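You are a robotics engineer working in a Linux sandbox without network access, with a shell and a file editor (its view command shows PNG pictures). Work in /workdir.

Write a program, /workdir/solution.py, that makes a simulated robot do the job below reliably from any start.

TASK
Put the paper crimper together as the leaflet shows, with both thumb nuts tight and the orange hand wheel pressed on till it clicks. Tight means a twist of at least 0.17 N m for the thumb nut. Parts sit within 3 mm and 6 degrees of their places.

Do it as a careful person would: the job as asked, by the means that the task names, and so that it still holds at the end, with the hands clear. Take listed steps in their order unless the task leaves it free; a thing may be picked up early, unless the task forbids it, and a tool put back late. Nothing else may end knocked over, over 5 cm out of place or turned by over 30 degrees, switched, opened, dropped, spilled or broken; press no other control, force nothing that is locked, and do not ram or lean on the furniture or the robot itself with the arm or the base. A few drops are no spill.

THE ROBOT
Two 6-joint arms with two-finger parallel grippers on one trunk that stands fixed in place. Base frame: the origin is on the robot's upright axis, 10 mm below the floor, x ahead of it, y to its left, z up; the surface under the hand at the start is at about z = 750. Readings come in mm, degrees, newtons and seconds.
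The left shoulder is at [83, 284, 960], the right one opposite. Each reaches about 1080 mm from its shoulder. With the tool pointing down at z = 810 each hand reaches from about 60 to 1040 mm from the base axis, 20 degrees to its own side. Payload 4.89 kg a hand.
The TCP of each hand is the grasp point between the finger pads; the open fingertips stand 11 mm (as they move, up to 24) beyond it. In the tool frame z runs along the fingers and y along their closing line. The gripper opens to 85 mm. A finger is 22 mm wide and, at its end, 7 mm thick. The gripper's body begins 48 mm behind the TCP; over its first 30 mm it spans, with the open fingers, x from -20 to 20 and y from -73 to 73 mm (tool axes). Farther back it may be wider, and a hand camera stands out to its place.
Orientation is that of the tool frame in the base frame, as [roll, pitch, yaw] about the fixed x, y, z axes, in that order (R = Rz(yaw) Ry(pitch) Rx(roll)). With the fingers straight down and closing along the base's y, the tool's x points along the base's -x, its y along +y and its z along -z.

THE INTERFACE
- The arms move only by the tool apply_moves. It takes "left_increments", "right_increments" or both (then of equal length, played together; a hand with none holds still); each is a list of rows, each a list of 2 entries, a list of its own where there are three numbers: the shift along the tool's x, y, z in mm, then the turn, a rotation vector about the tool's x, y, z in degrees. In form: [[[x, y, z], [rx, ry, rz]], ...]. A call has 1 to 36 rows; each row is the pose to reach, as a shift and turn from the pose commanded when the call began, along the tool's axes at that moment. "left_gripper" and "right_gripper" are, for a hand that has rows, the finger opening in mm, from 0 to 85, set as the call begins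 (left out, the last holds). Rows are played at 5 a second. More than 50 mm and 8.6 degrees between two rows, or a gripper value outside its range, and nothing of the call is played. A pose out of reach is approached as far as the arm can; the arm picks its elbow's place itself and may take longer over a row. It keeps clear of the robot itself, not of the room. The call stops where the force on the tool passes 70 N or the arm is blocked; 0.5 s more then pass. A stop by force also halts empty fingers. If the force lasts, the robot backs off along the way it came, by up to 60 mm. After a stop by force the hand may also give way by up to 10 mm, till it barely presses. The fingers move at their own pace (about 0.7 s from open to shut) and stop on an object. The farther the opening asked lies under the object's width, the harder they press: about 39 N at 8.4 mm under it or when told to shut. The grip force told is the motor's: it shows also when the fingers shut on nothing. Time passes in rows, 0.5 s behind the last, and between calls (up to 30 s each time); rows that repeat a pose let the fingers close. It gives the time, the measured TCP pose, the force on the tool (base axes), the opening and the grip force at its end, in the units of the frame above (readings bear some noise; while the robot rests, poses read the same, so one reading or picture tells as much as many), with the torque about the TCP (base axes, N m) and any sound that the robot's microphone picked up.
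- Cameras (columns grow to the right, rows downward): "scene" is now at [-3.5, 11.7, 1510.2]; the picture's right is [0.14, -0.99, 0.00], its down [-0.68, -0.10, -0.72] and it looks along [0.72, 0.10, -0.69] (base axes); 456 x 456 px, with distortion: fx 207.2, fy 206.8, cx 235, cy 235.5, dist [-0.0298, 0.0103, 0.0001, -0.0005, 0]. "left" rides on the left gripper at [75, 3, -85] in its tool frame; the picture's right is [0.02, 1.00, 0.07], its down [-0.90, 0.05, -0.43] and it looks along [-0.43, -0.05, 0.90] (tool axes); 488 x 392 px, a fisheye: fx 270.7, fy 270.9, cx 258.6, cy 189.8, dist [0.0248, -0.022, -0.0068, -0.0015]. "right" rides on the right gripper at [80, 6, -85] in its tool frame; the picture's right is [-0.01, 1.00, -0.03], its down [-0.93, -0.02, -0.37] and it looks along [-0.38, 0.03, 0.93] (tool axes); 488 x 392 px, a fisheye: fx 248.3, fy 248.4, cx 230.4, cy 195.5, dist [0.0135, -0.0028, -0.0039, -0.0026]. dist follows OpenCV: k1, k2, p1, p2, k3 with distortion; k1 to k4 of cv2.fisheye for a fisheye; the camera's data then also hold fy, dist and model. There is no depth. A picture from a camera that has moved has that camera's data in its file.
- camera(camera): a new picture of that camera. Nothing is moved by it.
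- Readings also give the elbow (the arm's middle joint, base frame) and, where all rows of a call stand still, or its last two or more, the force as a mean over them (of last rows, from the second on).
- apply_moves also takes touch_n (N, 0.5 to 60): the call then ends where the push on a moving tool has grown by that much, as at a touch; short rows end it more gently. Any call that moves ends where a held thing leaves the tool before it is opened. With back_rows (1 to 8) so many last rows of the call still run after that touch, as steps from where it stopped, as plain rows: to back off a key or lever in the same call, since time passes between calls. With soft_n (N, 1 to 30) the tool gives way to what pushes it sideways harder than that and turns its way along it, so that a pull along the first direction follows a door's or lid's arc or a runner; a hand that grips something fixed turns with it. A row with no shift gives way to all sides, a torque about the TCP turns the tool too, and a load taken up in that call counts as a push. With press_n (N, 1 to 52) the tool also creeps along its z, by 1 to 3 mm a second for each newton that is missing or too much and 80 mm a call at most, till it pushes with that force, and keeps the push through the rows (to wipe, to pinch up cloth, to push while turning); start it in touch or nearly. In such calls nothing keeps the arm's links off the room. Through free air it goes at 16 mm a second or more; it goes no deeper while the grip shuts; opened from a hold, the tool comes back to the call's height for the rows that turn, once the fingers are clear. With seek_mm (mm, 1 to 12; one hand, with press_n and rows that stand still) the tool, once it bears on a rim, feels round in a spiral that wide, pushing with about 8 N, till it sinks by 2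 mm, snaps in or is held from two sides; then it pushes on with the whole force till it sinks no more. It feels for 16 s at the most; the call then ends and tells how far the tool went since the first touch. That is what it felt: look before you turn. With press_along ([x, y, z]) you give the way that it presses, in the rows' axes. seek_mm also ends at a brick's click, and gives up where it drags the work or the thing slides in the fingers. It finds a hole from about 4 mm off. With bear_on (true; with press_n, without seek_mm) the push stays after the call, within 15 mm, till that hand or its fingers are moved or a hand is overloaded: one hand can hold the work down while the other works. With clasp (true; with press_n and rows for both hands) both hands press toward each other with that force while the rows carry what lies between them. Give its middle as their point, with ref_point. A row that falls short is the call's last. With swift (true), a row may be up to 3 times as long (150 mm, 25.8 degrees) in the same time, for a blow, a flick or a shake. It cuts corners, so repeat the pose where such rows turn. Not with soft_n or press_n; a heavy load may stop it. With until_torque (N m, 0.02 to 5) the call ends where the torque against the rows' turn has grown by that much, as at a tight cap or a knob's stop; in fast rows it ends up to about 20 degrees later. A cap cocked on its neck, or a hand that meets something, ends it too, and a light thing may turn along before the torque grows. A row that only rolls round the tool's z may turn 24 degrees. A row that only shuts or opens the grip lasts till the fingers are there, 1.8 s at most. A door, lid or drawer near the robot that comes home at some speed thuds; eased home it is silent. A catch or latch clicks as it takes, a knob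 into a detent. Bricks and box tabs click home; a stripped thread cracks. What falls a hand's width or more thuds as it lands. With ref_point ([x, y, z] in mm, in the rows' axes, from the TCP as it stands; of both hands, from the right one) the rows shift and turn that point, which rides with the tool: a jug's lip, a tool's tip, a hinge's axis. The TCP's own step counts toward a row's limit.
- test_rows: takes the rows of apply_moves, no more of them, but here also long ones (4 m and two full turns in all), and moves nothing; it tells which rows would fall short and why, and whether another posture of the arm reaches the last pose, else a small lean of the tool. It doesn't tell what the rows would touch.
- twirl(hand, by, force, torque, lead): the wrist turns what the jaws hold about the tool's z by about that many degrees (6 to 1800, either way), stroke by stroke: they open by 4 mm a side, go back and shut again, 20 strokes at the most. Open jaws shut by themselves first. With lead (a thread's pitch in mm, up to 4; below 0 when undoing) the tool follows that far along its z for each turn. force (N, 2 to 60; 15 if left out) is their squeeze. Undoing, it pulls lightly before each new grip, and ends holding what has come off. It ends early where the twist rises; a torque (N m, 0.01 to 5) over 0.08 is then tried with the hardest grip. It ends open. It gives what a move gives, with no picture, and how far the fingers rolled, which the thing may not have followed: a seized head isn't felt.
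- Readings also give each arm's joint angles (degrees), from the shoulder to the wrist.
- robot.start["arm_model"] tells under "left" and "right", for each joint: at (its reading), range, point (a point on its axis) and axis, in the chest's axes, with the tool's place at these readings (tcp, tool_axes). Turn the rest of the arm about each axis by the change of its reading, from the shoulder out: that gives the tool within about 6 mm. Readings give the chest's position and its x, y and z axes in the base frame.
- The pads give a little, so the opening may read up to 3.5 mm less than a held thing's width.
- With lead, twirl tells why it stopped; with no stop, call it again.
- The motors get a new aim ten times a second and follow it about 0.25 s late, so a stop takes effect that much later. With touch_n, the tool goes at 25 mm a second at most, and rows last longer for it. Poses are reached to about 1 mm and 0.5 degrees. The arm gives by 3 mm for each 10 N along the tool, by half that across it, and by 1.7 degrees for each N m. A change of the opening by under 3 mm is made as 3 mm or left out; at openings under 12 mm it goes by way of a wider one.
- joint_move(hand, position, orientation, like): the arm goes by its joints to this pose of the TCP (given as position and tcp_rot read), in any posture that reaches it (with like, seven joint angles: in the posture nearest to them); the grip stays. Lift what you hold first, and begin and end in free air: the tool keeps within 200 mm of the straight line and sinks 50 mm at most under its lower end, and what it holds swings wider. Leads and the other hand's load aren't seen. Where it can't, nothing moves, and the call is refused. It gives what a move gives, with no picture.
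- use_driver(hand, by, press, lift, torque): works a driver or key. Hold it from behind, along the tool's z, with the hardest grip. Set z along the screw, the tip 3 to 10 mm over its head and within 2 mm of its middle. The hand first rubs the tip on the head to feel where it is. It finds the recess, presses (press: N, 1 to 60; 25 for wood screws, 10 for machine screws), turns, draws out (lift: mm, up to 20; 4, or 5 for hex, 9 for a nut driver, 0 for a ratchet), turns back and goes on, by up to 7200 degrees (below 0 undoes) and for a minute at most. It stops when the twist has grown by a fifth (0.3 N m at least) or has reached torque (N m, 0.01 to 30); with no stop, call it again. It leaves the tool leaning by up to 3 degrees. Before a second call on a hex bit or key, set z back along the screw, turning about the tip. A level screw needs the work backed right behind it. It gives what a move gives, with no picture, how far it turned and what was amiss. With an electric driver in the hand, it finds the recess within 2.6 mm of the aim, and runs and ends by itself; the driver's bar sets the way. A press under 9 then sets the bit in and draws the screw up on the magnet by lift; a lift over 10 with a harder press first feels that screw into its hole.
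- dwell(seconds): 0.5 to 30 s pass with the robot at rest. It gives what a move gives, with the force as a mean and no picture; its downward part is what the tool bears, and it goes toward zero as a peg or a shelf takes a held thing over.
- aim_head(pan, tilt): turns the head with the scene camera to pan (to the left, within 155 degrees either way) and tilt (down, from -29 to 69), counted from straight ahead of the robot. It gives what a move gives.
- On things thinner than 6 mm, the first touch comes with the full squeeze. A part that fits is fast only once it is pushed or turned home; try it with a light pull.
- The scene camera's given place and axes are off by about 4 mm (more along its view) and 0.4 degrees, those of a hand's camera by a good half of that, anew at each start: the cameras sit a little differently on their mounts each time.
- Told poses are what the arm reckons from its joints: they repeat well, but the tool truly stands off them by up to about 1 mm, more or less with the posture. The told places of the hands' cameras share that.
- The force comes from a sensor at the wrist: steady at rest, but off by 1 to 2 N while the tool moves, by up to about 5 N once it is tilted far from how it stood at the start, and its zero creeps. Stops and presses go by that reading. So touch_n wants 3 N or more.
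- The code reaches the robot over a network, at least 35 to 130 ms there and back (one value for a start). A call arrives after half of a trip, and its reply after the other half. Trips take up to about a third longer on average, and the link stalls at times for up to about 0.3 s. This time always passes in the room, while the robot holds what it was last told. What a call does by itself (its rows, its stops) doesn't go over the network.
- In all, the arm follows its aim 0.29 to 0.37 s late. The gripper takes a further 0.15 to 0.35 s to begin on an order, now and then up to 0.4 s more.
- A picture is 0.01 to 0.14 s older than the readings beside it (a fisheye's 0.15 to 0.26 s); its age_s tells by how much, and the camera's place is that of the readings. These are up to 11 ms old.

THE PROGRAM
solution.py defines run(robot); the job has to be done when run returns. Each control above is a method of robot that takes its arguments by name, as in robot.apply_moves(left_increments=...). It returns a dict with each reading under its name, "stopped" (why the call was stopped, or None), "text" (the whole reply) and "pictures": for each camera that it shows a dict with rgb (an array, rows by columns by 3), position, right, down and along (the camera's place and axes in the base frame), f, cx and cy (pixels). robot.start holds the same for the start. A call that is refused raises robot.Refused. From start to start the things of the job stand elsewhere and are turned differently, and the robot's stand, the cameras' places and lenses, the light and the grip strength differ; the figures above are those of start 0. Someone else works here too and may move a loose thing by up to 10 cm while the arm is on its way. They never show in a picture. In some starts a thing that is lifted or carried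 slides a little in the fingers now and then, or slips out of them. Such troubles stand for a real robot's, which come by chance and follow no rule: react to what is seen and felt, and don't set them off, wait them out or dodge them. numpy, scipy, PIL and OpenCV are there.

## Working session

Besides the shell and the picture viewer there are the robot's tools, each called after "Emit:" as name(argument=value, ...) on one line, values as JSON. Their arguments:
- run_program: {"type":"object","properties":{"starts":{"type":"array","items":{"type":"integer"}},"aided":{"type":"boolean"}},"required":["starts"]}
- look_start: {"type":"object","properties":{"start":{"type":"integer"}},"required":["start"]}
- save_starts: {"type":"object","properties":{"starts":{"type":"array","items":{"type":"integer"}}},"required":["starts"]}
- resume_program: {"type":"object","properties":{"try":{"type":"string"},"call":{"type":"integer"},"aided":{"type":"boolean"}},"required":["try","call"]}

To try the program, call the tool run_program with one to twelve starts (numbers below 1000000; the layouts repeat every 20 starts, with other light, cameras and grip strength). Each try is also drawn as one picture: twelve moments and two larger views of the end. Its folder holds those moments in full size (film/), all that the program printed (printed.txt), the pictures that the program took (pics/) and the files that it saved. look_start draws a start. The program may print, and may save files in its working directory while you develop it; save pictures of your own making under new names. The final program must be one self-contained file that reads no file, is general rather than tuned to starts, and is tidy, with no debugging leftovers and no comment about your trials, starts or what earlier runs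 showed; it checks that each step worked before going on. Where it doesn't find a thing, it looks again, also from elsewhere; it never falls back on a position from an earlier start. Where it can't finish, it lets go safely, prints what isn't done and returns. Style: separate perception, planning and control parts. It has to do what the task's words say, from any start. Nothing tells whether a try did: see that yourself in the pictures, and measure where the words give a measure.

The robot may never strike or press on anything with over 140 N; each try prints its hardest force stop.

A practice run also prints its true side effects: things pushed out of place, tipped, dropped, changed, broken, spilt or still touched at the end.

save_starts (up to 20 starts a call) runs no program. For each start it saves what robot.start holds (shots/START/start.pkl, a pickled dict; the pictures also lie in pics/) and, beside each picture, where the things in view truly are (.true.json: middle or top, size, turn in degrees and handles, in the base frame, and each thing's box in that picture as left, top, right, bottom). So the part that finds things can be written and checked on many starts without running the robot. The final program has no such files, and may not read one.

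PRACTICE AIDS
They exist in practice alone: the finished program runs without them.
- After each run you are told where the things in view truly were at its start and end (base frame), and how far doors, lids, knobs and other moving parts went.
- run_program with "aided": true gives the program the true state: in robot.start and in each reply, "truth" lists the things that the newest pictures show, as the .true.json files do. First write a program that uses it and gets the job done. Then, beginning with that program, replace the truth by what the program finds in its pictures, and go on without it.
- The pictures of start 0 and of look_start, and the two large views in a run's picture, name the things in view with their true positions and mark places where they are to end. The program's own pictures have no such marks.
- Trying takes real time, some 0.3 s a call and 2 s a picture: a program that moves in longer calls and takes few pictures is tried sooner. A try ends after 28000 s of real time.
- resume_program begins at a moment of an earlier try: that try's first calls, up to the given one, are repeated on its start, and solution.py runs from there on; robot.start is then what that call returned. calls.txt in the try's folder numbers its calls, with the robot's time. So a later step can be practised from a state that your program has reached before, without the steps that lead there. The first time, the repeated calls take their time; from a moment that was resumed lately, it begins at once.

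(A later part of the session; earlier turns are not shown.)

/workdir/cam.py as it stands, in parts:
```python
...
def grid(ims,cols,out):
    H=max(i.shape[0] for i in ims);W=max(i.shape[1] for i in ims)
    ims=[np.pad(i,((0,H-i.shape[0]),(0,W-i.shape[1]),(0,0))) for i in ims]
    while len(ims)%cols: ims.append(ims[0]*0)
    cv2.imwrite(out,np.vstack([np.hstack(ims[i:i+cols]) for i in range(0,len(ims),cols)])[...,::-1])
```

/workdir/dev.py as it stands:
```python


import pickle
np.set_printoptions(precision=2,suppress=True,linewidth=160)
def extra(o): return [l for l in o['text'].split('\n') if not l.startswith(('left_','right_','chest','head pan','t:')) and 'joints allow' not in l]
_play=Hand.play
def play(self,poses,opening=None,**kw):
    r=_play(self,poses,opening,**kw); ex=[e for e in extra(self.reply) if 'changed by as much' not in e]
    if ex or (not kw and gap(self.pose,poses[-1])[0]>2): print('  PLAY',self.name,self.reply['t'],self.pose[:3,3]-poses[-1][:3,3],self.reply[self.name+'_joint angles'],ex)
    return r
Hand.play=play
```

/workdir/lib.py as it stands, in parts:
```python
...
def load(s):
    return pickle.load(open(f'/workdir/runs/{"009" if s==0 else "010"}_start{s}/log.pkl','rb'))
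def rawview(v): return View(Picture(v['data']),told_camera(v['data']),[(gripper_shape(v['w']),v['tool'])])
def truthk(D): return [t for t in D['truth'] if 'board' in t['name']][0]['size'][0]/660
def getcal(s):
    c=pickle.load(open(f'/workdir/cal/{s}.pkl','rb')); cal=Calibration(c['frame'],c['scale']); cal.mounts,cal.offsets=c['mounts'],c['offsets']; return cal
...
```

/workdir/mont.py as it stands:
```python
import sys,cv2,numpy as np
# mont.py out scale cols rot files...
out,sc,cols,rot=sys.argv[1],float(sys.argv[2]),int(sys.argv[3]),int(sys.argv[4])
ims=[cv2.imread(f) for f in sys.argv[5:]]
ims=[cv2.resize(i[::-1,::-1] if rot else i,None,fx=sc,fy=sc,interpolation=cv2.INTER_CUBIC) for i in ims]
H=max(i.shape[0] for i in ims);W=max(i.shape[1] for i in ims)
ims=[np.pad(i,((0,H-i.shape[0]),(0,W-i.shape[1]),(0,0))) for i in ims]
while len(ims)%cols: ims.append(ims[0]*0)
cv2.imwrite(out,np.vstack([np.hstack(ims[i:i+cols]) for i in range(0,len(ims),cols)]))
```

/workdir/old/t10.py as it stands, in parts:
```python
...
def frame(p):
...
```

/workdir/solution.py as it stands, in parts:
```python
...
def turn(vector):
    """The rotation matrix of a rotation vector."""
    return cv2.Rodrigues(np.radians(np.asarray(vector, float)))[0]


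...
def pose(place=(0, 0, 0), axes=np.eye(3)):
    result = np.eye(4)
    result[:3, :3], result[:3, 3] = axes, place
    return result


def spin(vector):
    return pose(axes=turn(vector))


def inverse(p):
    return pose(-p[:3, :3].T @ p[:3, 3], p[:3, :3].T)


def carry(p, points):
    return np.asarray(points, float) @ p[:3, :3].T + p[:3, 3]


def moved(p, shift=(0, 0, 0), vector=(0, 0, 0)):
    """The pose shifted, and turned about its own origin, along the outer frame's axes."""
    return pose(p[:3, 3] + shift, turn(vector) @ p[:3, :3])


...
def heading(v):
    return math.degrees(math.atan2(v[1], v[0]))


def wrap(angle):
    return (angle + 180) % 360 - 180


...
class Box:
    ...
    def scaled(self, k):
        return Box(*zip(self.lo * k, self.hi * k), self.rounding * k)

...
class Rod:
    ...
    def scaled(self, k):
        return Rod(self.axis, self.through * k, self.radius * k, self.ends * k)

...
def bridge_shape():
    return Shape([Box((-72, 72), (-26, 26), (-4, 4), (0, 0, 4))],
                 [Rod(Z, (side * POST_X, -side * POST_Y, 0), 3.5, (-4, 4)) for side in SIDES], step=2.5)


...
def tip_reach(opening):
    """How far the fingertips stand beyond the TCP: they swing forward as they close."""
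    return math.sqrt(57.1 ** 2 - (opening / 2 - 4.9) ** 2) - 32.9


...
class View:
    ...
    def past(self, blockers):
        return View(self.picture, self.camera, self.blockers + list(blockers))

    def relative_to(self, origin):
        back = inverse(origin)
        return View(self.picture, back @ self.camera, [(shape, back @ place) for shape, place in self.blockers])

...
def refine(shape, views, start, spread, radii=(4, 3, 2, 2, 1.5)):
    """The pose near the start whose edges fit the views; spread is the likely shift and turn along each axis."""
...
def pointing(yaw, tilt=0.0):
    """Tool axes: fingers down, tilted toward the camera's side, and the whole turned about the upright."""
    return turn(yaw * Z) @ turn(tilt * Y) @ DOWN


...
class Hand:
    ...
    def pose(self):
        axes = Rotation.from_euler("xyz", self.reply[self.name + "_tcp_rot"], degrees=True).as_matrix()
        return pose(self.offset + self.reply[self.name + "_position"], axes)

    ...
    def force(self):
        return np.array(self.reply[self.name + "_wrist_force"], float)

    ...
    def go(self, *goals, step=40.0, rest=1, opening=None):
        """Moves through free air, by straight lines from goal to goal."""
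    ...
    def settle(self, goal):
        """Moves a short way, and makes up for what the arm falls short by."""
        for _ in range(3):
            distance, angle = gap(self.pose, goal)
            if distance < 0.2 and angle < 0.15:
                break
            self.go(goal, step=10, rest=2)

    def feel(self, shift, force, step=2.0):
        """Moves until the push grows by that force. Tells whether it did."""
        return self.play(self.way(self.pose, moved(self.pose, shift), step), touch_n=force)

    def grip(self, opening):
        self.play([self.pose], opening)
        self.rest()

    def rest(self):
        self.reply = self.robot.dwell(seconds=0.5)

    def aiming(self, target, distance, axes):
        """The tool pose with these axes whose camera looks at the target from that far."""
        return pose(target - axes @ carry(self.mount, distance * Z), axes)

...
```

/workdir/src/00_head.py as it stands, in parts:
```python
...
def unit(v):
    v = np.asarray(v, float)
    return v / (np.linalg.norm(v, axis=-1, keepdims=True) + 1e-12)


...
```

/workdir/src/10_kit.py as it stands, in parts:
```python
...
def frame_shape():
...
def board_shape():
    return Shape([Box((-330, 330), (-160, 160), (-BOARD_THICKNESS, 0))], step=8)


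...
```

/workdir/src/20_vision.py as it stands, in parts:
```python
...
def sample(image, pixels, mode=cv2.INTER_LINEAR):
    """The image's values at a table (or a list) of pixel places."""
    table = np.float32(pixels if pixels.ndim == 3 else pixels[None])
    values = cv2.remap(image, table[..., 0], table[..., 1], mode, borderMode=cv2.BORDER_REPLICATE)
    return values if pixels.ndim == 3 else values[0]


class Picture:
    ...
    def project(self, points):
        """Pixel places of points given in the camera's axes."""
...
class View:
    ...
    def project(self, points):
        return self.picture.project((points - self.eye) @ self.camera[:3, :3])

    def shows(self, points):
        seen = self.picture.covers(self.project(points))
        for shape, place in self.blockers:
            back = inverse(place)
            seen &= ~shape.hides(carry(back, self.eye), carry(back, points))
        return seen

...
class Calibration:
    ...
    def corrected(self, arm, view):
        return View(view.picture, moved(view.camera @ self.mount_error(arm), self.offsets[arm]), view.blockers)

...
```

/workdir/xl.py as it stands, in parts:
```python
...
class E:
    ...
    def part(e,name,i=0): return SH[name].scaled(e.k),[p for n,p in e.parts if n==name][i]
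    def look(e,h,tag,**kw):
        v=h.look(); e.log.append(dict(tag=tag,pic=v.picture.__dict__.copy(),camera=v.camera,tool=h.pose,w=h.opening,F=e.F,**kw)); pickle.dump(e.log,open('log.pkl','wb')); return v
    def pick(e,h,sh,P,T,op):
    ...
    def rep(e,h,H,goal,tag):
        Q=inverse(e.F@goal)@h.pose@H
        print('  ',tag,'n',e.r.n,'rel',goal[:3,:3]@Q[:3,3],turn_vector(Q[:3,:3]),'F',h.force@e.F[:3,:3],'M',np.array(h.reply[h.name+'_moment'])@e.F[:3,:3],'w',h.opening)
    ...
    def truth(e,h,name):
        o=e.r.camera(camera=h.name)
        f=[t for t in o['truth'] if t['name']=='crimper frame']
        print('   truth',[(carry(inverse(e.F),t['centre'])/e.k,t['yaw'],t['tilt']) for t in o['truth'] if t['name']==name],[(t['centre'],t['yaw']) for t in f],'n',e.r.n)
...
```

Emit:
resume_program(try="013_start0", call=200, aided=true)

```text
start 0: the program ran to its end; ended at 537 s after 22 calls; force stops 0; side effects: the hand isn't clear of crimper nut0; picture: runs/014_start0/film.png
truly, at the start (base frame, mm): brass bearing middle [504.0, 306.0, 768.0], turned 89.0 degrees; brass bearing middle [450.0, 8.0, 768.0], turned 163.0 degrees; white bearing middle [499.0, 165.0, 773.0], turned -143.0 degrees; white bearing middle [440.0, 115.0, 773.0], turned -56.0 degrees; black bearing middle [467.0, 74.0, 769.0], turned -26.0 degrees; black bearing middle [672.0, 114.0, 769.0], turned -48.0 degrees; long roller middle [595.0, 271.0, 776.0], turned 4.0 degrees; short roller middle [661.0, 283.0, 772.0], turned -25.0 degrees; crimper bridge middle [689.0, -156.0, 772.0], turned -84.0 degrees; feed plate middle [596.0, -120.0, 773.0], turned -89.0 degrees; hand wheel middle [489.0, -26.0, 771.0], turned -61.0 degrees; thumb nut middle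 [538.0, -70.0, 768.0], turned 70.0 degrees; thumb nut middle [532.0, -145.0, 768.0], turned -26.0 degrees; crimper frame middle [593.0, 60.0, 808.0], turned -86.0 degrees; blue project board middle [569.0, 58.0, 764.0], turned -86.0 degrees; leaflet middle [861.0, 76.0, 883.0], turned -81.0 degrees
truly, at the end (base frame, mm): brass bearing middle [606.0, 116.0, 792.0], turned 93.0 degrees; brass bearing middle [611.0, 4.0, 792.0], turned 93.0 degrees; white bearing middle [606.0, 117.0, 810.0], turned -87.0 degrees; white bearing middle [611.0, 3.0, 810.0], turned -87.0 degrees; black bearing middle [606.0, 117.0, 829.0], turned 93.0 degrees; black bearing middle [611.0, 4.0, 829.0], turned -87.0 degrees; long roller middle [609.0, 53.0, 799.0], turned 3.0 degrees; short roller middle [608.0, 60.0, 821.0], turned 3.0 degrees; crimper bridge middle [608.0, 59.0, 841.0], turned 92.0 degrees; feed plate middle [564.0, 58.0, 810.0], turned 93.0 degrees; hand wheel middle [489.0, -26.0, 771.0], turned -61.0 degrees; thumb nut middle [594.0, 3.0, 852.0], turned -158.0 degrees; thumb nut middle [532.0, -145.0, 768.0], turned -26.0 degrees; crimper frame middle [595.0, 59.0, 808.0], turned -88.0 degrees; blue project board middle [569.0, 58.0, 764.0], turned -86.0 degrees; leaflet middle [861.0, 76.0, 883.0], turned -81.0 degrees
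[ 0.13  0.25 -0.  ] -85.68165262104097
[[0.07529804376591462, 0.9971610725394965, -4.1118201636922594e-06, 607.0184613303592], [-0.9971610725479401, 0.07529804376634436, -5.0406776638423645e-08, 60.64017397813882], [2.593483391911357e-07, 4.103942536223199e-06, 0.9999999999915452, 761.331354443486], [0.0, 0.0, 0.0, 1.0]]
pick err [-0.13  0.02 -0.01] w 21.9 [ 0.6 -0.4  0.4]
nut held d [-0.68  0.07  0.01] [-0.01  0.23  0.  ] sup 0.90 frame d [-0.77  0.71  0.  ] 0.54
   above n 214 rel [ 0.33 -0.28 13.22] [-0.29  0.03  0.14] F [ 0.43  0.36 -0.1 ] M [-0.07  0.08  0.02] w 21.9
   down n 216 rel [ 0.4  -0.29  5.62] [-0.19  0.03 -0.36] F [-0.44  0.74  0.5 ] M [-0.11 -0.04  0.03] w 21.9
447.6 None ['fingers rolled: 1030.0', 'strokes: 7']
   twirl n 217 rel [ 1.51 -1.69  3.42] [   0.04    0.28 -129.86] F [-0.17  0.42  0.1 ] M [-0.06 -0.   -0.  ] w 34.0
   truth [(array([ 60.53, -19.69,  98.26]), 123.0, 0), (array([211.33, -98.5 ,   7.07]), -26.0, 0)] [([594.0, 60.0, 808.0], -86.0)] n 218
512.3 None ['fingers rolled: 900.0', 'strokes: 6']
   twirl n 219 rel [ 1.37 -1.51  1.91] [   0.85    1.21 -129.65] F [0.26 0.68 0.5 ] M [-0.11  0.05  0.02] w 32.8
   truth [(array([ 60.53, -19.69,  96.14]), -57.0, 0), (array([211.33, -98.5 ,   7.07]), -26.0, 0)] [([594.0, 59.0, 808.0], -86.0)] n 220
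536.5 the twist at the wrist rose to the torque asked for ['fingers rolled: 78.0', 'strokes: 3', 'stopped: the twist at the wrist rose to the torque asked for']
   twirl n 221 rel [ 2.38 -0.61  1.91] [  0.7    0.73 -49.96] F [0.55 0.56 0.1 ] M [-0.09  0.1   0.01] w 32.8
   truth [(array([ 60.53, -19.69,  96.14]), -158.0, 0), (array([211.33, -98.5 ,   7.07]), -26.0, 0)] [([595.0, 59.0, 808.0], -88.0)] n 222
```

```bash
cd /workdir && cat > x_a.py <<'E'
def run(robot):
    e=E(robot,0,220); L,R=e.hands; k=e.k
    R.reply=e.r.twirl(hand='right',by=1800,lead=.8,torque=0.06); print(R.reply['t'],R.reply['stopped'],extra(R.reply)); e.truth(R,'thumb nut')
    R.rest(); M=lambda:R.reply['right_moment'][2]; print(M(),R.reply['right_joint angles'])
    R.grip(0); print(M(),R.force,R.opening)
    R.play([R.pose@pose((0,0,2)),R.pose@pose((0,0,4))]+[R.pose@pose((0,0,5))]*2); print(M(),R.force)
    y=heading(R.pose[:3,0]); out=[]
    for i in range(26):
        R.play([R.pose@spin(Z*1.5),R.pose@spin(Z*3),R.pose@spin(Z*3)]); out.append('%.1f:%.3f,%.0f'%(wrap(y-heading(R.pose[:3,0])),M(),R.force[2]))
        if i%9==8: e.truth(R,'thumb nut')
    print(*out)
    e.truth(R,'thumb nut')
E
cat src/*.py dev.py xl.py x_a.py > solution.py
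```

```text
(no output)
```

Emit:
resume_program(try="014_start0", call=220, aided=true)

```text
start 0: the program ran to its end; ended at 577 s after 35 calls; force stops 0; side effects: crimper nut0 is still touched; picture: runs/015_start0/film.png
truly, at the start (base frame, mm): brass bearing middle [504.0, 306.0, 768.0], turned 89.0 degrees; brass bearing middle [450.0, 8.0, 768.0], turned 163.0 degrees; white bearing middle [499.0, 165.0, 773.0], turned -143.0 degrees; white bearing middle [440.0, 115.0, 773.0], turned -56.0 degrees; black bearing middle [467.0, 74.0, 769.0], turned -26.0 degrees; black bearing middle [672.0, 114.0, 769.0], turned -48.0 degrees; long roller middle [595.0, 271.0, 776.0], turned 4.0 degrees; short roller middle [661.0, 283.0, 772.0], turned -25.0 degrees; crimper bridge middle [689.0, -156.0, 772.0], turned -84.0 degrees; feed plate middle [596.0, -120.0, 773.0], turned -89.0 degrees; hand wheel middle [489.0, -26.0, 771.0], turned -61.0 degrees; thumb nut middle [538.0, -70.0, 768.0], turned 70.0 degrees; thumb nut middle [532.0, -145.0, 768.0], turned -26.0 degrees; crimper frame middle [593.0, 60.0, 808.0], turned -86.0 degrees; blue project board middle [569.0, 58.0, 764.0], turned -86.0 degrees; leaflet middle [861.0, 76.0, 883.0], turned -81.0 degrees
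truly, at the end (base frame, mm): brass bearing middle [665.0, 95.0, 792.0], turned 60.0 degrees; brass bearing middle [610.0, -4.0, 792.0], turned 60.0 degrees; white bearing middle [665.0, 95.0, 810.0], turned -120.0 degrees; black bearing middle [666.0, 95.0, 829.0], turned 61.0 degrees; long roller middle [634.0, 39.0, 799.0], turned -30.0 degrees; crimper bridge middle [637.0, 45.0, 841.0], turned 60.0 degrees; feed plate middle [599.0, 67.0, 810.0], turned 63.0 degrees; hand wheel middle [489.0, -26.0, 771.0], turned -61.0 degrees; thumb nut middle [595.0, 5.0, 852.0], turned 146.0 degrees; thumb nut middle [532.0, -145.0, 768.0], turned -26.0 degrees; crimper frame middle [626.0, 52.0, 808.0], turned -120.0 degrees; blue project board middle [569.0, 58.0, 764.0], turned -86.0 degrees; leaflet middle [861.0, 76.0, 883.0], turned -81.0 degrees
536.2 the twist at the wrist rose to the torque asked for ['fingers rolled: 78.0', 'strokes: 3', 'stopped: the twist at the wrist rose to the torque asked for']
   truth [(array([ 60.08, -17.99,  96.14]), -140.0, 0), (array([211.76, -95.09,   7.07]), -26.0, 0)] [([594.0, 59.0, 808.0], -86.0)] n 222
0.0 [26.8, 32.8, 0.0, 88.1, 121.1, 89.5, 54.1]
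-0.02 [-0.9 -2.3  2.2] 21.6
  PLAY right 541.4 [ 0.01 -0.04  4.9 ] [26.8, 32.9, 0.0, 88.1, 121.1, 89.5, 54.1] []
0.05 [-3.2 -1.8 11.6]
   truth [(array([ 60.08, -17.99,  96.14]), -165.0, 0), (array([211.76, -95.09,   7.07]), -26.0, 0)] [([594.0, 60.0, 808.0], -86.0)] n 236
   truth [(array([ 57.97, -17.84,  96.14]), 170.0, 0), (array([211.76, -95.09,   7.07]), -26.0, 0)] [([607.0, 60.0, 808.0], -100.0)] n 246
3.1:0.100,9 5.8:0.150,13 8.7:0.260,9 11.7:0.260,9 14.7:0.320,9 17.3:0.410,13 20.4:0.360,8 23.3:0.390,9 26.3:0.400,9 29.2:0.430,13 32.2:0.480,9 35.1:0.460,13 38.2:0.560,11 41.1:0.470,7 44.2:0.330,6 47.4:0.470,10 50.1:0.430,8 53.4:0.360,7 56.5:0.500,9 59.3:0.470,8 62.5:0.390,9 65.5:0.390,8 68.6:0.350,8 71.3:0.210,6 74.5:0.170,7 77.4:0.500,9
   truth [(array([ 58.05, -16.78,  96.14]), 146.0, 0), (array([211.76, -95.09,   7.07]), -26.0, 0)] [([626.0, 52.0, 808.0], -120.0)] n 255
```

```bash
cd /workdir
cat > x_a.py <<'E'
def run(robot):
    e=E(robot,0,222); L,R=e.hands; k=e.k
    R.go(moved(R.pose,70*Z))
    y0=heading(e.F[:3,1]); vs=[]
    for yaw,tilt in((0,20),(70,10)):
        R.go(R.aiming(carry(e.F,(0,-10,45)),230,pointing(y0+yaw,tilt)),rest=3,opening=85); vs.append(e.look(R,'asm').past([(bridge_shape().scaled(k),e.F@pose((0,0,84*k)))]))
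    F=refine(e.fs,vs,e.F,[3,3,.01,.01,.01,2]); print(carry(inverse(e.F),F[:3,3]),heading(F[:3,0])); e.F=F
    sh,P=e.part('hand wheel'); P=pose(P[:3,3]); T=pose((0,0,3*k),pointing(0,-25))@pose((0,0,7-tip_reach(42*k)))
    H=e.pick(R,sh,P,T,56); R.rest()
    goal=pose(np.array([82,0,40])*k,turn(90*Y)); at=lambda x:e.F@moved(goal,X*x)@inverse(H)
    R.go(moved(at(40),100*Z),at(30),rest=3); print(R.reply['right_joint angles'])
    B=lambda x:e.F@pose((-70.5*k-x,0,40*k),pointing(180,60))@pose((-11,0,-24))
    L.go(moved(B(20),100*Z),B(10),rest=3,opening=0); print(L.reply['left_joint angles'])
    v=e.look(R,'wheel',H=H); vl=e.look(L,'back')
    H=refine(sh,[v.relative_to(R.pose)],H,[1.5,.5,.5,.3,1,.5],(3,2,2,1.5))
    for vv in(v,vl):
        F2=refine(e.fs,[vv.past([(sh,R.pose@H),(bridge_shape().scaled(k),e.F@pose((0,0,84*k)))])],e.F,[1,1,1,.1,.1,.1],(4,3,2,2,1.5)); print(carry(inverse(e.F),F2[:3,3]))
    print(L.force,L.feel(14*e.F[:3,0],3,1)); L.rest(); print(L.force,(L.pose[:3,3]-B(0)[:3,3])@e.F[:3,:3])
    R.settle(at(17)); e.rep(R,H,goal,'before')
    pickle.dump((e.F,H),open('/workdir/cal/w.pkl','wb'))
    for i in range(12):
        R.play([moved(R.pose,-2*e.F[:3,0])]*2); print((goal[:3,:3]@(inverse(e.F@goal)@R.pose@H)[:3,3]),R.force@e.F[:3,:3],L.force@e.F[:3,0])
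    e.truth(R,'hand wheel')
E
cat src/*.py dev.py xl.py x_a.py > solution.py
```

```text
(no output)
```

Emit:
resume_program(try="015_start0", call=222, aided=true)

```text
start 0: the program ran to its end; ended at 591 s after 33 calls; force stops 0; side effects: crimper drive is still touched; crimper wheel is still touched; picture: runs/016_start0/film.png
truly, at the start (base frame, mm): brass bearing middle [504.0, 306.0, 768.0], turned 89.0 degrees; brass bearing middle [450.0, 8.0, 768.0], turned 163.0 degrees; white bearing middle [499.0, 165.0, 773.0], turned -143.0 degrees; white bearing middle [440.0, 115.0, 773.0], turned -56.0 degrees; black bearing middle [467.0, 74.0, 769.0], turned -26.0 degrees; black bearing middle [672.0, 114.0, 769.0], turned -48.0 degrees; long roller middle [595.0, 271.0, 776.0], turned 4.0 degrees; short roller middle [661.0, 283.0, 772.0], turned -25.0 degrees; crimper bridge middle [689.0, -156.0, 772.0], turned -84.0 degrees; feed plate middle [596.0, -120.0, 773.0], turned -89.0 degrees; hand wheel middle [489.0, -26.0, 771.0], turned -61.0 degrees; thumb nut middle [538.0, -70.0, 768.0], turned 70.0 degrees; thumb nut middle [532.0, -145.0, 768.0], turned -26.0 degrees; crimper frame middle [593.0, 60.0, 808.0], turned -86.0 degrees; blue project board middle [569.0, 58.0, 764.0], turned -86.0 degrees; leaflet middle [861.0, 76.0, 883.0], turned -81.0 degrees
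truly, at the end (base frame, mm): brass bearing middle [603.0, 120.0, 792.0], turned 94.0 degrees; white bearing middle [603.0, 120.0, 810.0], turned -86.0 degrees; white bearing middle [611.0, 6.0, 811.0], turned -86.0 degrees; black bearing middle [603.0, 119.0, 829.0], turned 94.0 degrees; black bearing middle [611.0, 6.0, 830.0], turned -85.0 degrees; long roller middle [607.0, 57.0, 799.0], turned 3.0 degrees; short roller middle [607.0, 62.0, 821.0], turned 4.0 degrees; crimper bridge middle [606.0, 62.0, 841.0], turned 94.0 degrees; feed plate middle [562.0, 59.0, 810.0], turned 95.0 degrees; hand wheel middle [613.0, -16.0, 800.0], turned -176.0 degrees; thumb nut middle [594.0, 5.0, 852.0], turned -140.0 degrees; thumb nut middle [532.0, -145.0, 768.0], turned -26.0 degrees; crimper frame middle [594.0, 62.0, 808.0], turned -86.0 degrees; blue project board middle [569.0, 58.0, 764.0], turned -86.0 degrees; leaflet middle [861.0, 76.0, 883.0], turned -81.0 degrees
[ 0.65  0.08 -0.  ] -85.9603613505524
pick err [-0.22  0.59  0.16] w 39.3 [ 0.4  0.9 -0.9]
[0.4, 43.4, 0.0, 109.2, 144.7, 25.3, 81.5]
[-9.5, 37.2, 0.0, 119.7, 147.8, 30.4, 79.5]
[-0.22  0.18  0.88]
[-0.67 -0.37  0.52]
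[-0.2 -0.9  3. ] True
[0.2 0.  3.1] [ 0.49 -0.24 -0.12]
   before n 242 rel [16.3   0.12 -0.31] [ 0.07 -0.36 -0.06] F [-0.24 -0.58 -1.8 ] M [ 0.05  0.15 -0.13] w 39.3
[14.18 -0.03 -0.11] [-0.35 -0.68 -2.  ] 0.014087453538299361
[12.47 -0.14 -0.11] [ 0.26 -0.62 -1.5 ] 0.014087453538299361
[10.16 -0.18 -0.51] [-0.54 -0.56 -1.7 ] 0.014087453538299361
[8.22 0.59 0.56] [-0.37 -0.98 -2.1 ] 0.014087453538299361
[6.21 0.63 0.19] [-0.18 -1.09 -2.1 ] 0.014087453538299361
[4.38 0.23 0.29] [ 0.93 -1.07 -1.9 ] 0.014087453538299361
[3.47 0.22 0.29] [ 3.24 -0.93 -2.3 ] 0.014087453538299361
[2.49 0.29 0.36] [ 5.93 -1.22 -1.8 ] 0.014087453538299361
[1.9  0.33 0.43] [ 9.68 -0.68 -1.9 ] 0.014087453538299361
[1.81 0.44 0.43] [13.59 -0.66 -2.1 ] 0.014087453538299361
[0.53 0.63 0.4 ] [17.19 -0.81 -2.1 ] 0.014087453538299361
[-0.25  0.92  0.7 ] [19.7  -0.69 -2.3 ] 0.014087453538299361
   truth [(array([80.96,  0.78, 41.  ]), -176.0, 89)] [([594.0, 62.0, 808.0], -86.0)] n 255
```

```bash
cd /workdir && ls runs/016_start0/pics | tail -8; python3 mont.py v/a.png 1 3 1 $(ls runs/016_start0/pics/*.png | tail -3)
```

```text
275_right.json
275_right.png
284_right.json
284_right.png
285_left.json
285_left.png
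304_right.json
304_right.png
```

View /workdir/v/a.png

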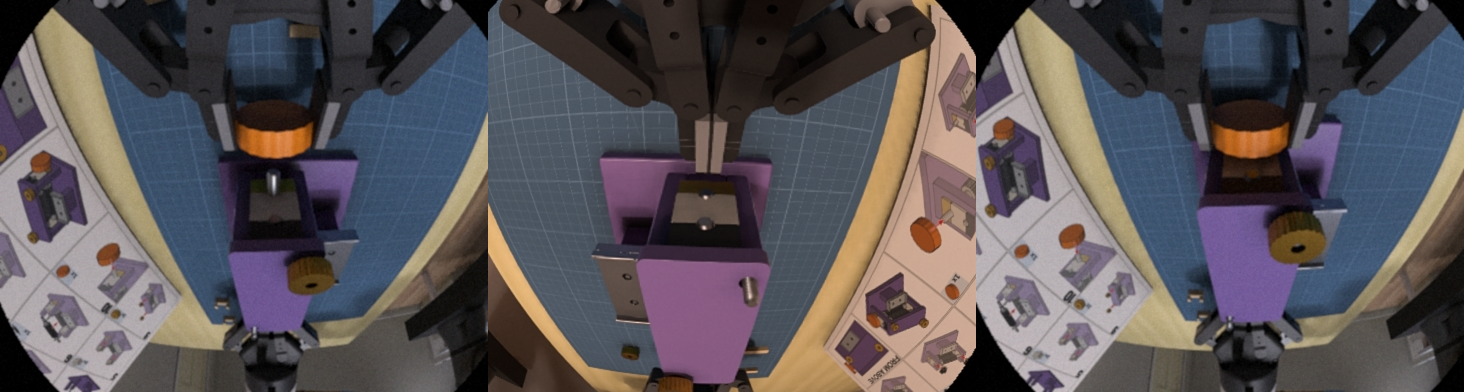

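```bash
cd /workdir && cat > x_a.py <<'E'
def run(robot):
    e=E(robot,0,255); L,R=e.hands; k=e.k
    e.F,H=pickle.load(open('/workdir/cal/w.pkl','rb')); A=e.F[:3,:3]
    goal=pose(np.array([82,0,40])*k,turn(90*Y)); L0=L.pose
    for i in range(9):
        kw={}
        for h in e.hands:
            d=np.array([.15,.15,.3])*(h.pose[:3,:3].T@(A[:,0]*h.side*5)); kw[h.name+'_increments']=[[d.tolist(),[0,0,0]]]*3
        o=e.r.apply_moves(**kw); L.reply=R.reply=o
        print((goal[:3,:3]@(inverse(e.F@goal)@R.pose@H)[:3,3]),R.force@A,(L.pose[:3,3]-L0[:3,3])@A,L.force@A,[x for x in extra(o) if 'changed by' not in x],[(k_,v) for k_,v in o.items() if not k_.startswith(('left','right','chest','head','t','pict'))])
    e.truth(R,'hand wheel')
E
cat src/*.py dev.py xl.py x_a.py > solution.py
```

```text
(no output)
```

Emit:
resume_program(try="016_start0", call=255, aided=true)

```text
start 0: the program ran to its end; ended at 604 s after 10 calls; force stops 0; side effects: crimper drive is still touched; crimper wheel is still touched; picture: runs/017_start0/film.png
truly, at the start (base frame, mm): brass bearing middle [504.0, 306.0, 768.0], turned 89.0 degrees; brass bearing middle [450.0, 8.0, 768.0], turned 163.0 degrees; white bearing middle [499.0, 165.0, 773.0], turned -143.0 degrees; white bearing middle [440.0, 115.0, 773.0], turned -56.0 degrees; black bearing middle [467.0, 74.0, 769.0], turned -26.0 degrees; black bearing middle [672.0, 114.0, 769.0], turned -48.0 degrees; long roller middle [595.0, 271.0, 776.0], turned 4.0 degrees; short roller middle [661.0, 283.0, 772.0], turned -25.0 degrees; crimper bridge middle [689.0, -156.0, 772.0], turned -84.0 degrees; feed plate middle [596.0, -120.0, 773.0], turned -89.0 degrees; hand wheel middle [489.0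, -26.0, 771.0], turned -61.0 degrees; thumb nut middle [538.0, -70.0, 768.0], turned 70.0 degrees; thumb nut middle [532.0, -145.0, 768.0], turned -26.0 degrees; crimper frame middle [593.0, 60.0, 808.0], turned -86.0 degrees; blue project board middle [569.0, 58.0, 764.0], turned -86.0 degrees; leaflet middle [861.0, 76.0, 883.0], turned -81.0 degrees
truly, at the end (base frame, mm): brass bearing middle [603.0, 120.0, 792.0], turned 94.0 degrees; white bearing middle [603.0, 120.0, 810.0], turned -86.0 degrees; white bearing middle [612.0, 6.0, 810.0], turned -86.0 degrees; black bearing middle [603.0, 120.0, 829.0], turned 94.0 degrees; black bearing middle [612.0, 6.0, 829.0], turned -85.0 degrees; long roller middle [608.0, 57.0, 799.0], turned 4.0 degrees; short roller middle [607.0, 63.0, 821.0], turned 4.0 degrees; crimper bridge middle [607.0, 62.0, 841.0], turned 94.0 degrees; feed plate middle [562.0, 60.0, 810.0], turned 94.0 degrees; hand wheel middle [613.0, -15.0, 799.0], turned -175.0 degrees; thumb nut middle [594.0, 5.0, 852.0], turned -140.0 degrees; thumb nut middle [532.0, -145.0, 768.0], turned -26.0 degrees; crimper frame middle [594.0, 62.0, 808.0], turned -86.0 degrees; blue project board middle [569.0, 58.0, 764.0], turned -86.0 degrees; leaflet middle [861.0, 76.0, 883.0], turned -81.0 degrees
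[-0.61  1.35  0.08] [24.48 -1.13 -1.2 ] [-0.1   0.01  0.1 ] [-18.11  -0.93   3.1 ] [] [('stopped', None)]
[-0.81  1.36  0.48] [27.7  -0.95 -2.3 ] [-0.19  0.11 -0.1 ] [-21.13  -1.11   2.8 ] [] [('stopped', None)]
[-0.83  0.87 -0.15] [30.42 -0.84 -1.8 ] [-0.08  0.31 -0.1 ] [-26.83  -2.32   3.3 ] [] [('stopped', None)]
[-1.81  1.43 -0.52] [31.41 -1.02 -1.  ] [-0.06  0.51 -0.1 ] [-29.57  -2.82   3.1 ] ['heard: snap'] [('stopped', None), ('heard', 'snap')]
[-1.77  1.71 -0.25] [33.69 -1.38 -1.7 ] [-0.08  0.31 -0.3 ] [-32.59  -1.51   4.9 ] [] [('stopped', None)]
[-1.86  1.81 -0.45] [39.66 -2.   -0.7 ] [-0.07  0.41 -0.3 ] [-38.56  -2.39   5.2 ] [] [('stopped', None)]
[-1.86  1.81 -0.75] [41.94 -2.36 -0.8 ] [-0.08  0.31 -0.3 ] [-41.91  -2.85   5.  ] [] [('stopped', None)]
[-1.86  1.88 -0.75] [45.05 -2.28 -0.5 ] [-0.07  0.41 -0.3 ] [-44.74  -3.26   4.9 ] [] [('stopped', None)]
[-2.05  1.83 -0.78] [50.87 -2.29 -0.8 ] [-0.07  0.41 -0.4 ] [-48.03  -4.43   7.4 ] [] [('stopped', None)]
   truth [(array([79.9 ,  0.86, 39.94]), -175.0, 89)] [([594.0, 62.0, 808.0], -86.0)] n 265
```

```bash
cd /workdir
cat > t23.py <<'E'
exec(open('lib.py').read())
def logc(pic): return np.log(cv2.GaussianBlur(pic.rgb.astype(np.float32),(0,0),1.0)+6)
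ims=[]
for s in map(int,sys.argv[1:]):
    D=load(s); cal=getcal(s); k=cal.scale; t0=time.time()
    views=[cal.corrected(v['arm'],rawview(v)).past([(frame_shape().scaled(k),cal.frame)]) for v in D['views']]
    B0=cal.frame@pose((0,-40*k,0)); B=refine(board_shape().scaled(k*1.005),views[6:10]+views[16:],B0,[10,10,.01,.01,.01,3],(6,4,3,2))
    l=[t for t in D['truth'] if t['name']=='leaflet'][0]; Lf=pose(l['centre'],turn(Z*l['yaw']))
    print(s,carry(inverse(B0),B[:3,3]),'leaflet foot',(carry(inverse(B)@Lf,[[-210,-96,-132],[210,-96,-132]])[:,:2]-(0,160*k)).ravel())
    g=np.stack(np.meshgrid(np.arange(-400,400,3.),np.arange(200,-240,-3.),[0.]),-1)[:,:,0]
    out=np.maximum(np.abs(g[...,0])-330*k,np.abs(g[...,1])-160*k); g[...,2]=np.where(out>0,-12*k,0)+6
    P=carry(B,g); acc=0; wt=1e-3
    for v in views:
        seen=v.shows(P); c=sample(logc(v.picture),v.project(P))
        f=np.stack([c[...,0]-c[...,2],(c[...,1]-(c[...,0]+c[...,2])/2)*1.5,c.mean(-1)*.3],-1)
        d=np.full(seen.shape,9.)
        for m in(out<-10,(out>10)&(g[...,1]<150)):
            if (m&seen).sum()>50: d=np.minimum(d,np.linalg.norm(f-np.median(f[m&seen],0),axis=-1))
        r=v.eye-P; w=seen*(unit(r)[...,2]>.5)*unit(r)[...,2]**2
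        acc=acc+w*np.clip((d-.12)/.2,0,1); wt=wt+w
    im=np.uint8(255*acc/wt); im=np.stack([im,im,np.where(wt<.5,128,im)],-1).astype(np.uint8); ims.append(cv2.resize(im,None,fx=2,fy=2)); print(time.time()-t0)
grid(ims,3,'v/a.png')
E
python3 t23.py 0 1 3 8 9 11 14 16 19
```

```text
0 [ 0.05 -0.31 -0.01] leaflet foot [-197.78   28.7   220.77   63.6 ]
1.7143211364746094
1 [ 0.01 -0.48 -0.  ] leaflet foot [-126.15   36.55  292.28   72.83]
1.6897482872009277
3 [ 0.11 -0.45 -0.  ] leaflet foot [-243.04  109.3   167.08   18.71]
1.7255547046661377
8 [ 0.29 -0.28 -0.  ] leaflet foot [-105.38   29.89  314.32   45.63]
1.6743414402008057
9 [ 0.03 -0.38 -0.01] leaflet foot [-135.58   57.72  283.29   26.99]
1.6773262023925781
11 [ 0.19 -0.38 -0.01] leaflet foot [-213.49   50.72  206.3    63.96]
1.6697843074798584
14 [ 0.2  -0.48 -0.01] leaflet foot [-201.47   91.81  214.29   32.25]
1.6503477096557617
16 [ 0.29 -0.51 -0.  ] leaflet foot [-197.1    67.17  222.31   44.92]
1.6252574920654297
19 [ 0.18 -0.55 -0.  ] leaflet foot [-148.45   27.52  271.11   46.67]
1.6678459644317627
```

View /workdir/v/a.png

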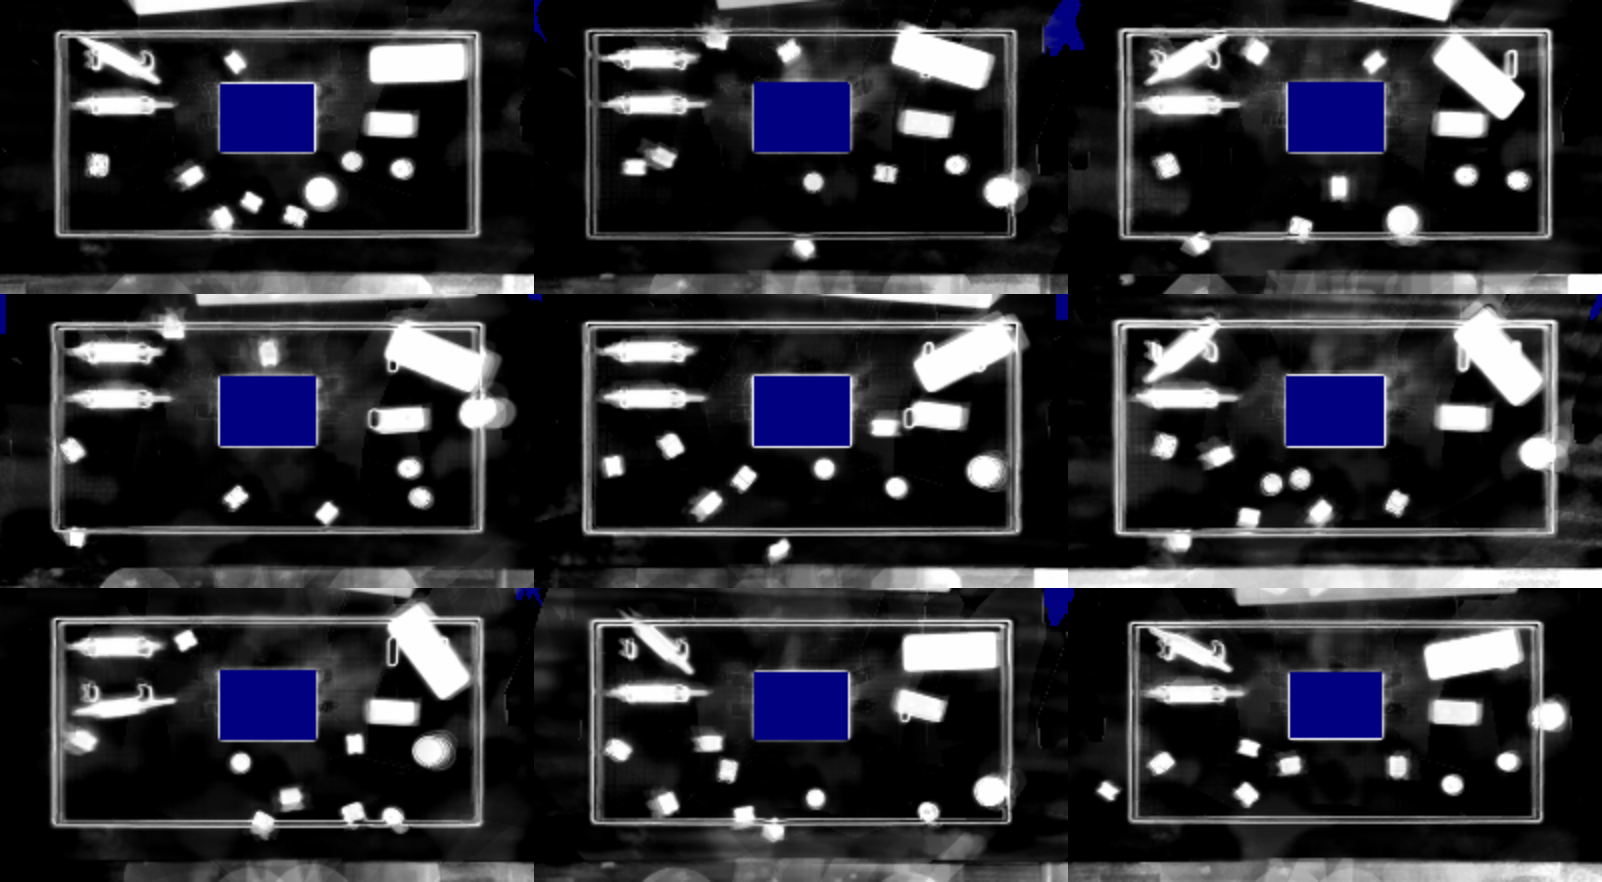

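```bash
cd /workdir && cat > t24.py <<'E'
exec(open('lib.py').read())
ims=[]
for s,x0,z in[(0,-320,17),(14,-320,17),(16,-320,17),(11,130,7),(9,130,7),(3,130,7),(8,130,7),(16,130,7)]:
    D=load(s); cal=getcal(s); k=truthk(D)
    views=[cal.corrected(v['arm'],rawview(v)) for v in D['views']]
    B=cal.frame@pose((0,-40*k,0))
    g=np.stack(np.meshgrid(np.arange(x0,x0+190,.5),np.arange(160,0,-.5),[z]),-1)[:,:,0]
    v=views[9 if x0<0 else 19]; im=sample(v.picture.rgb,v.project(carry(B,g*k)),cv2.INTER_CUBIC)
    im[::40,::4]=(0,255,0); im[::4,::40]=(0,255,0); ims.append(im)
grid(ims,4,'v/a.png')
E
python3 t24.py
```

```text
(no output)
```

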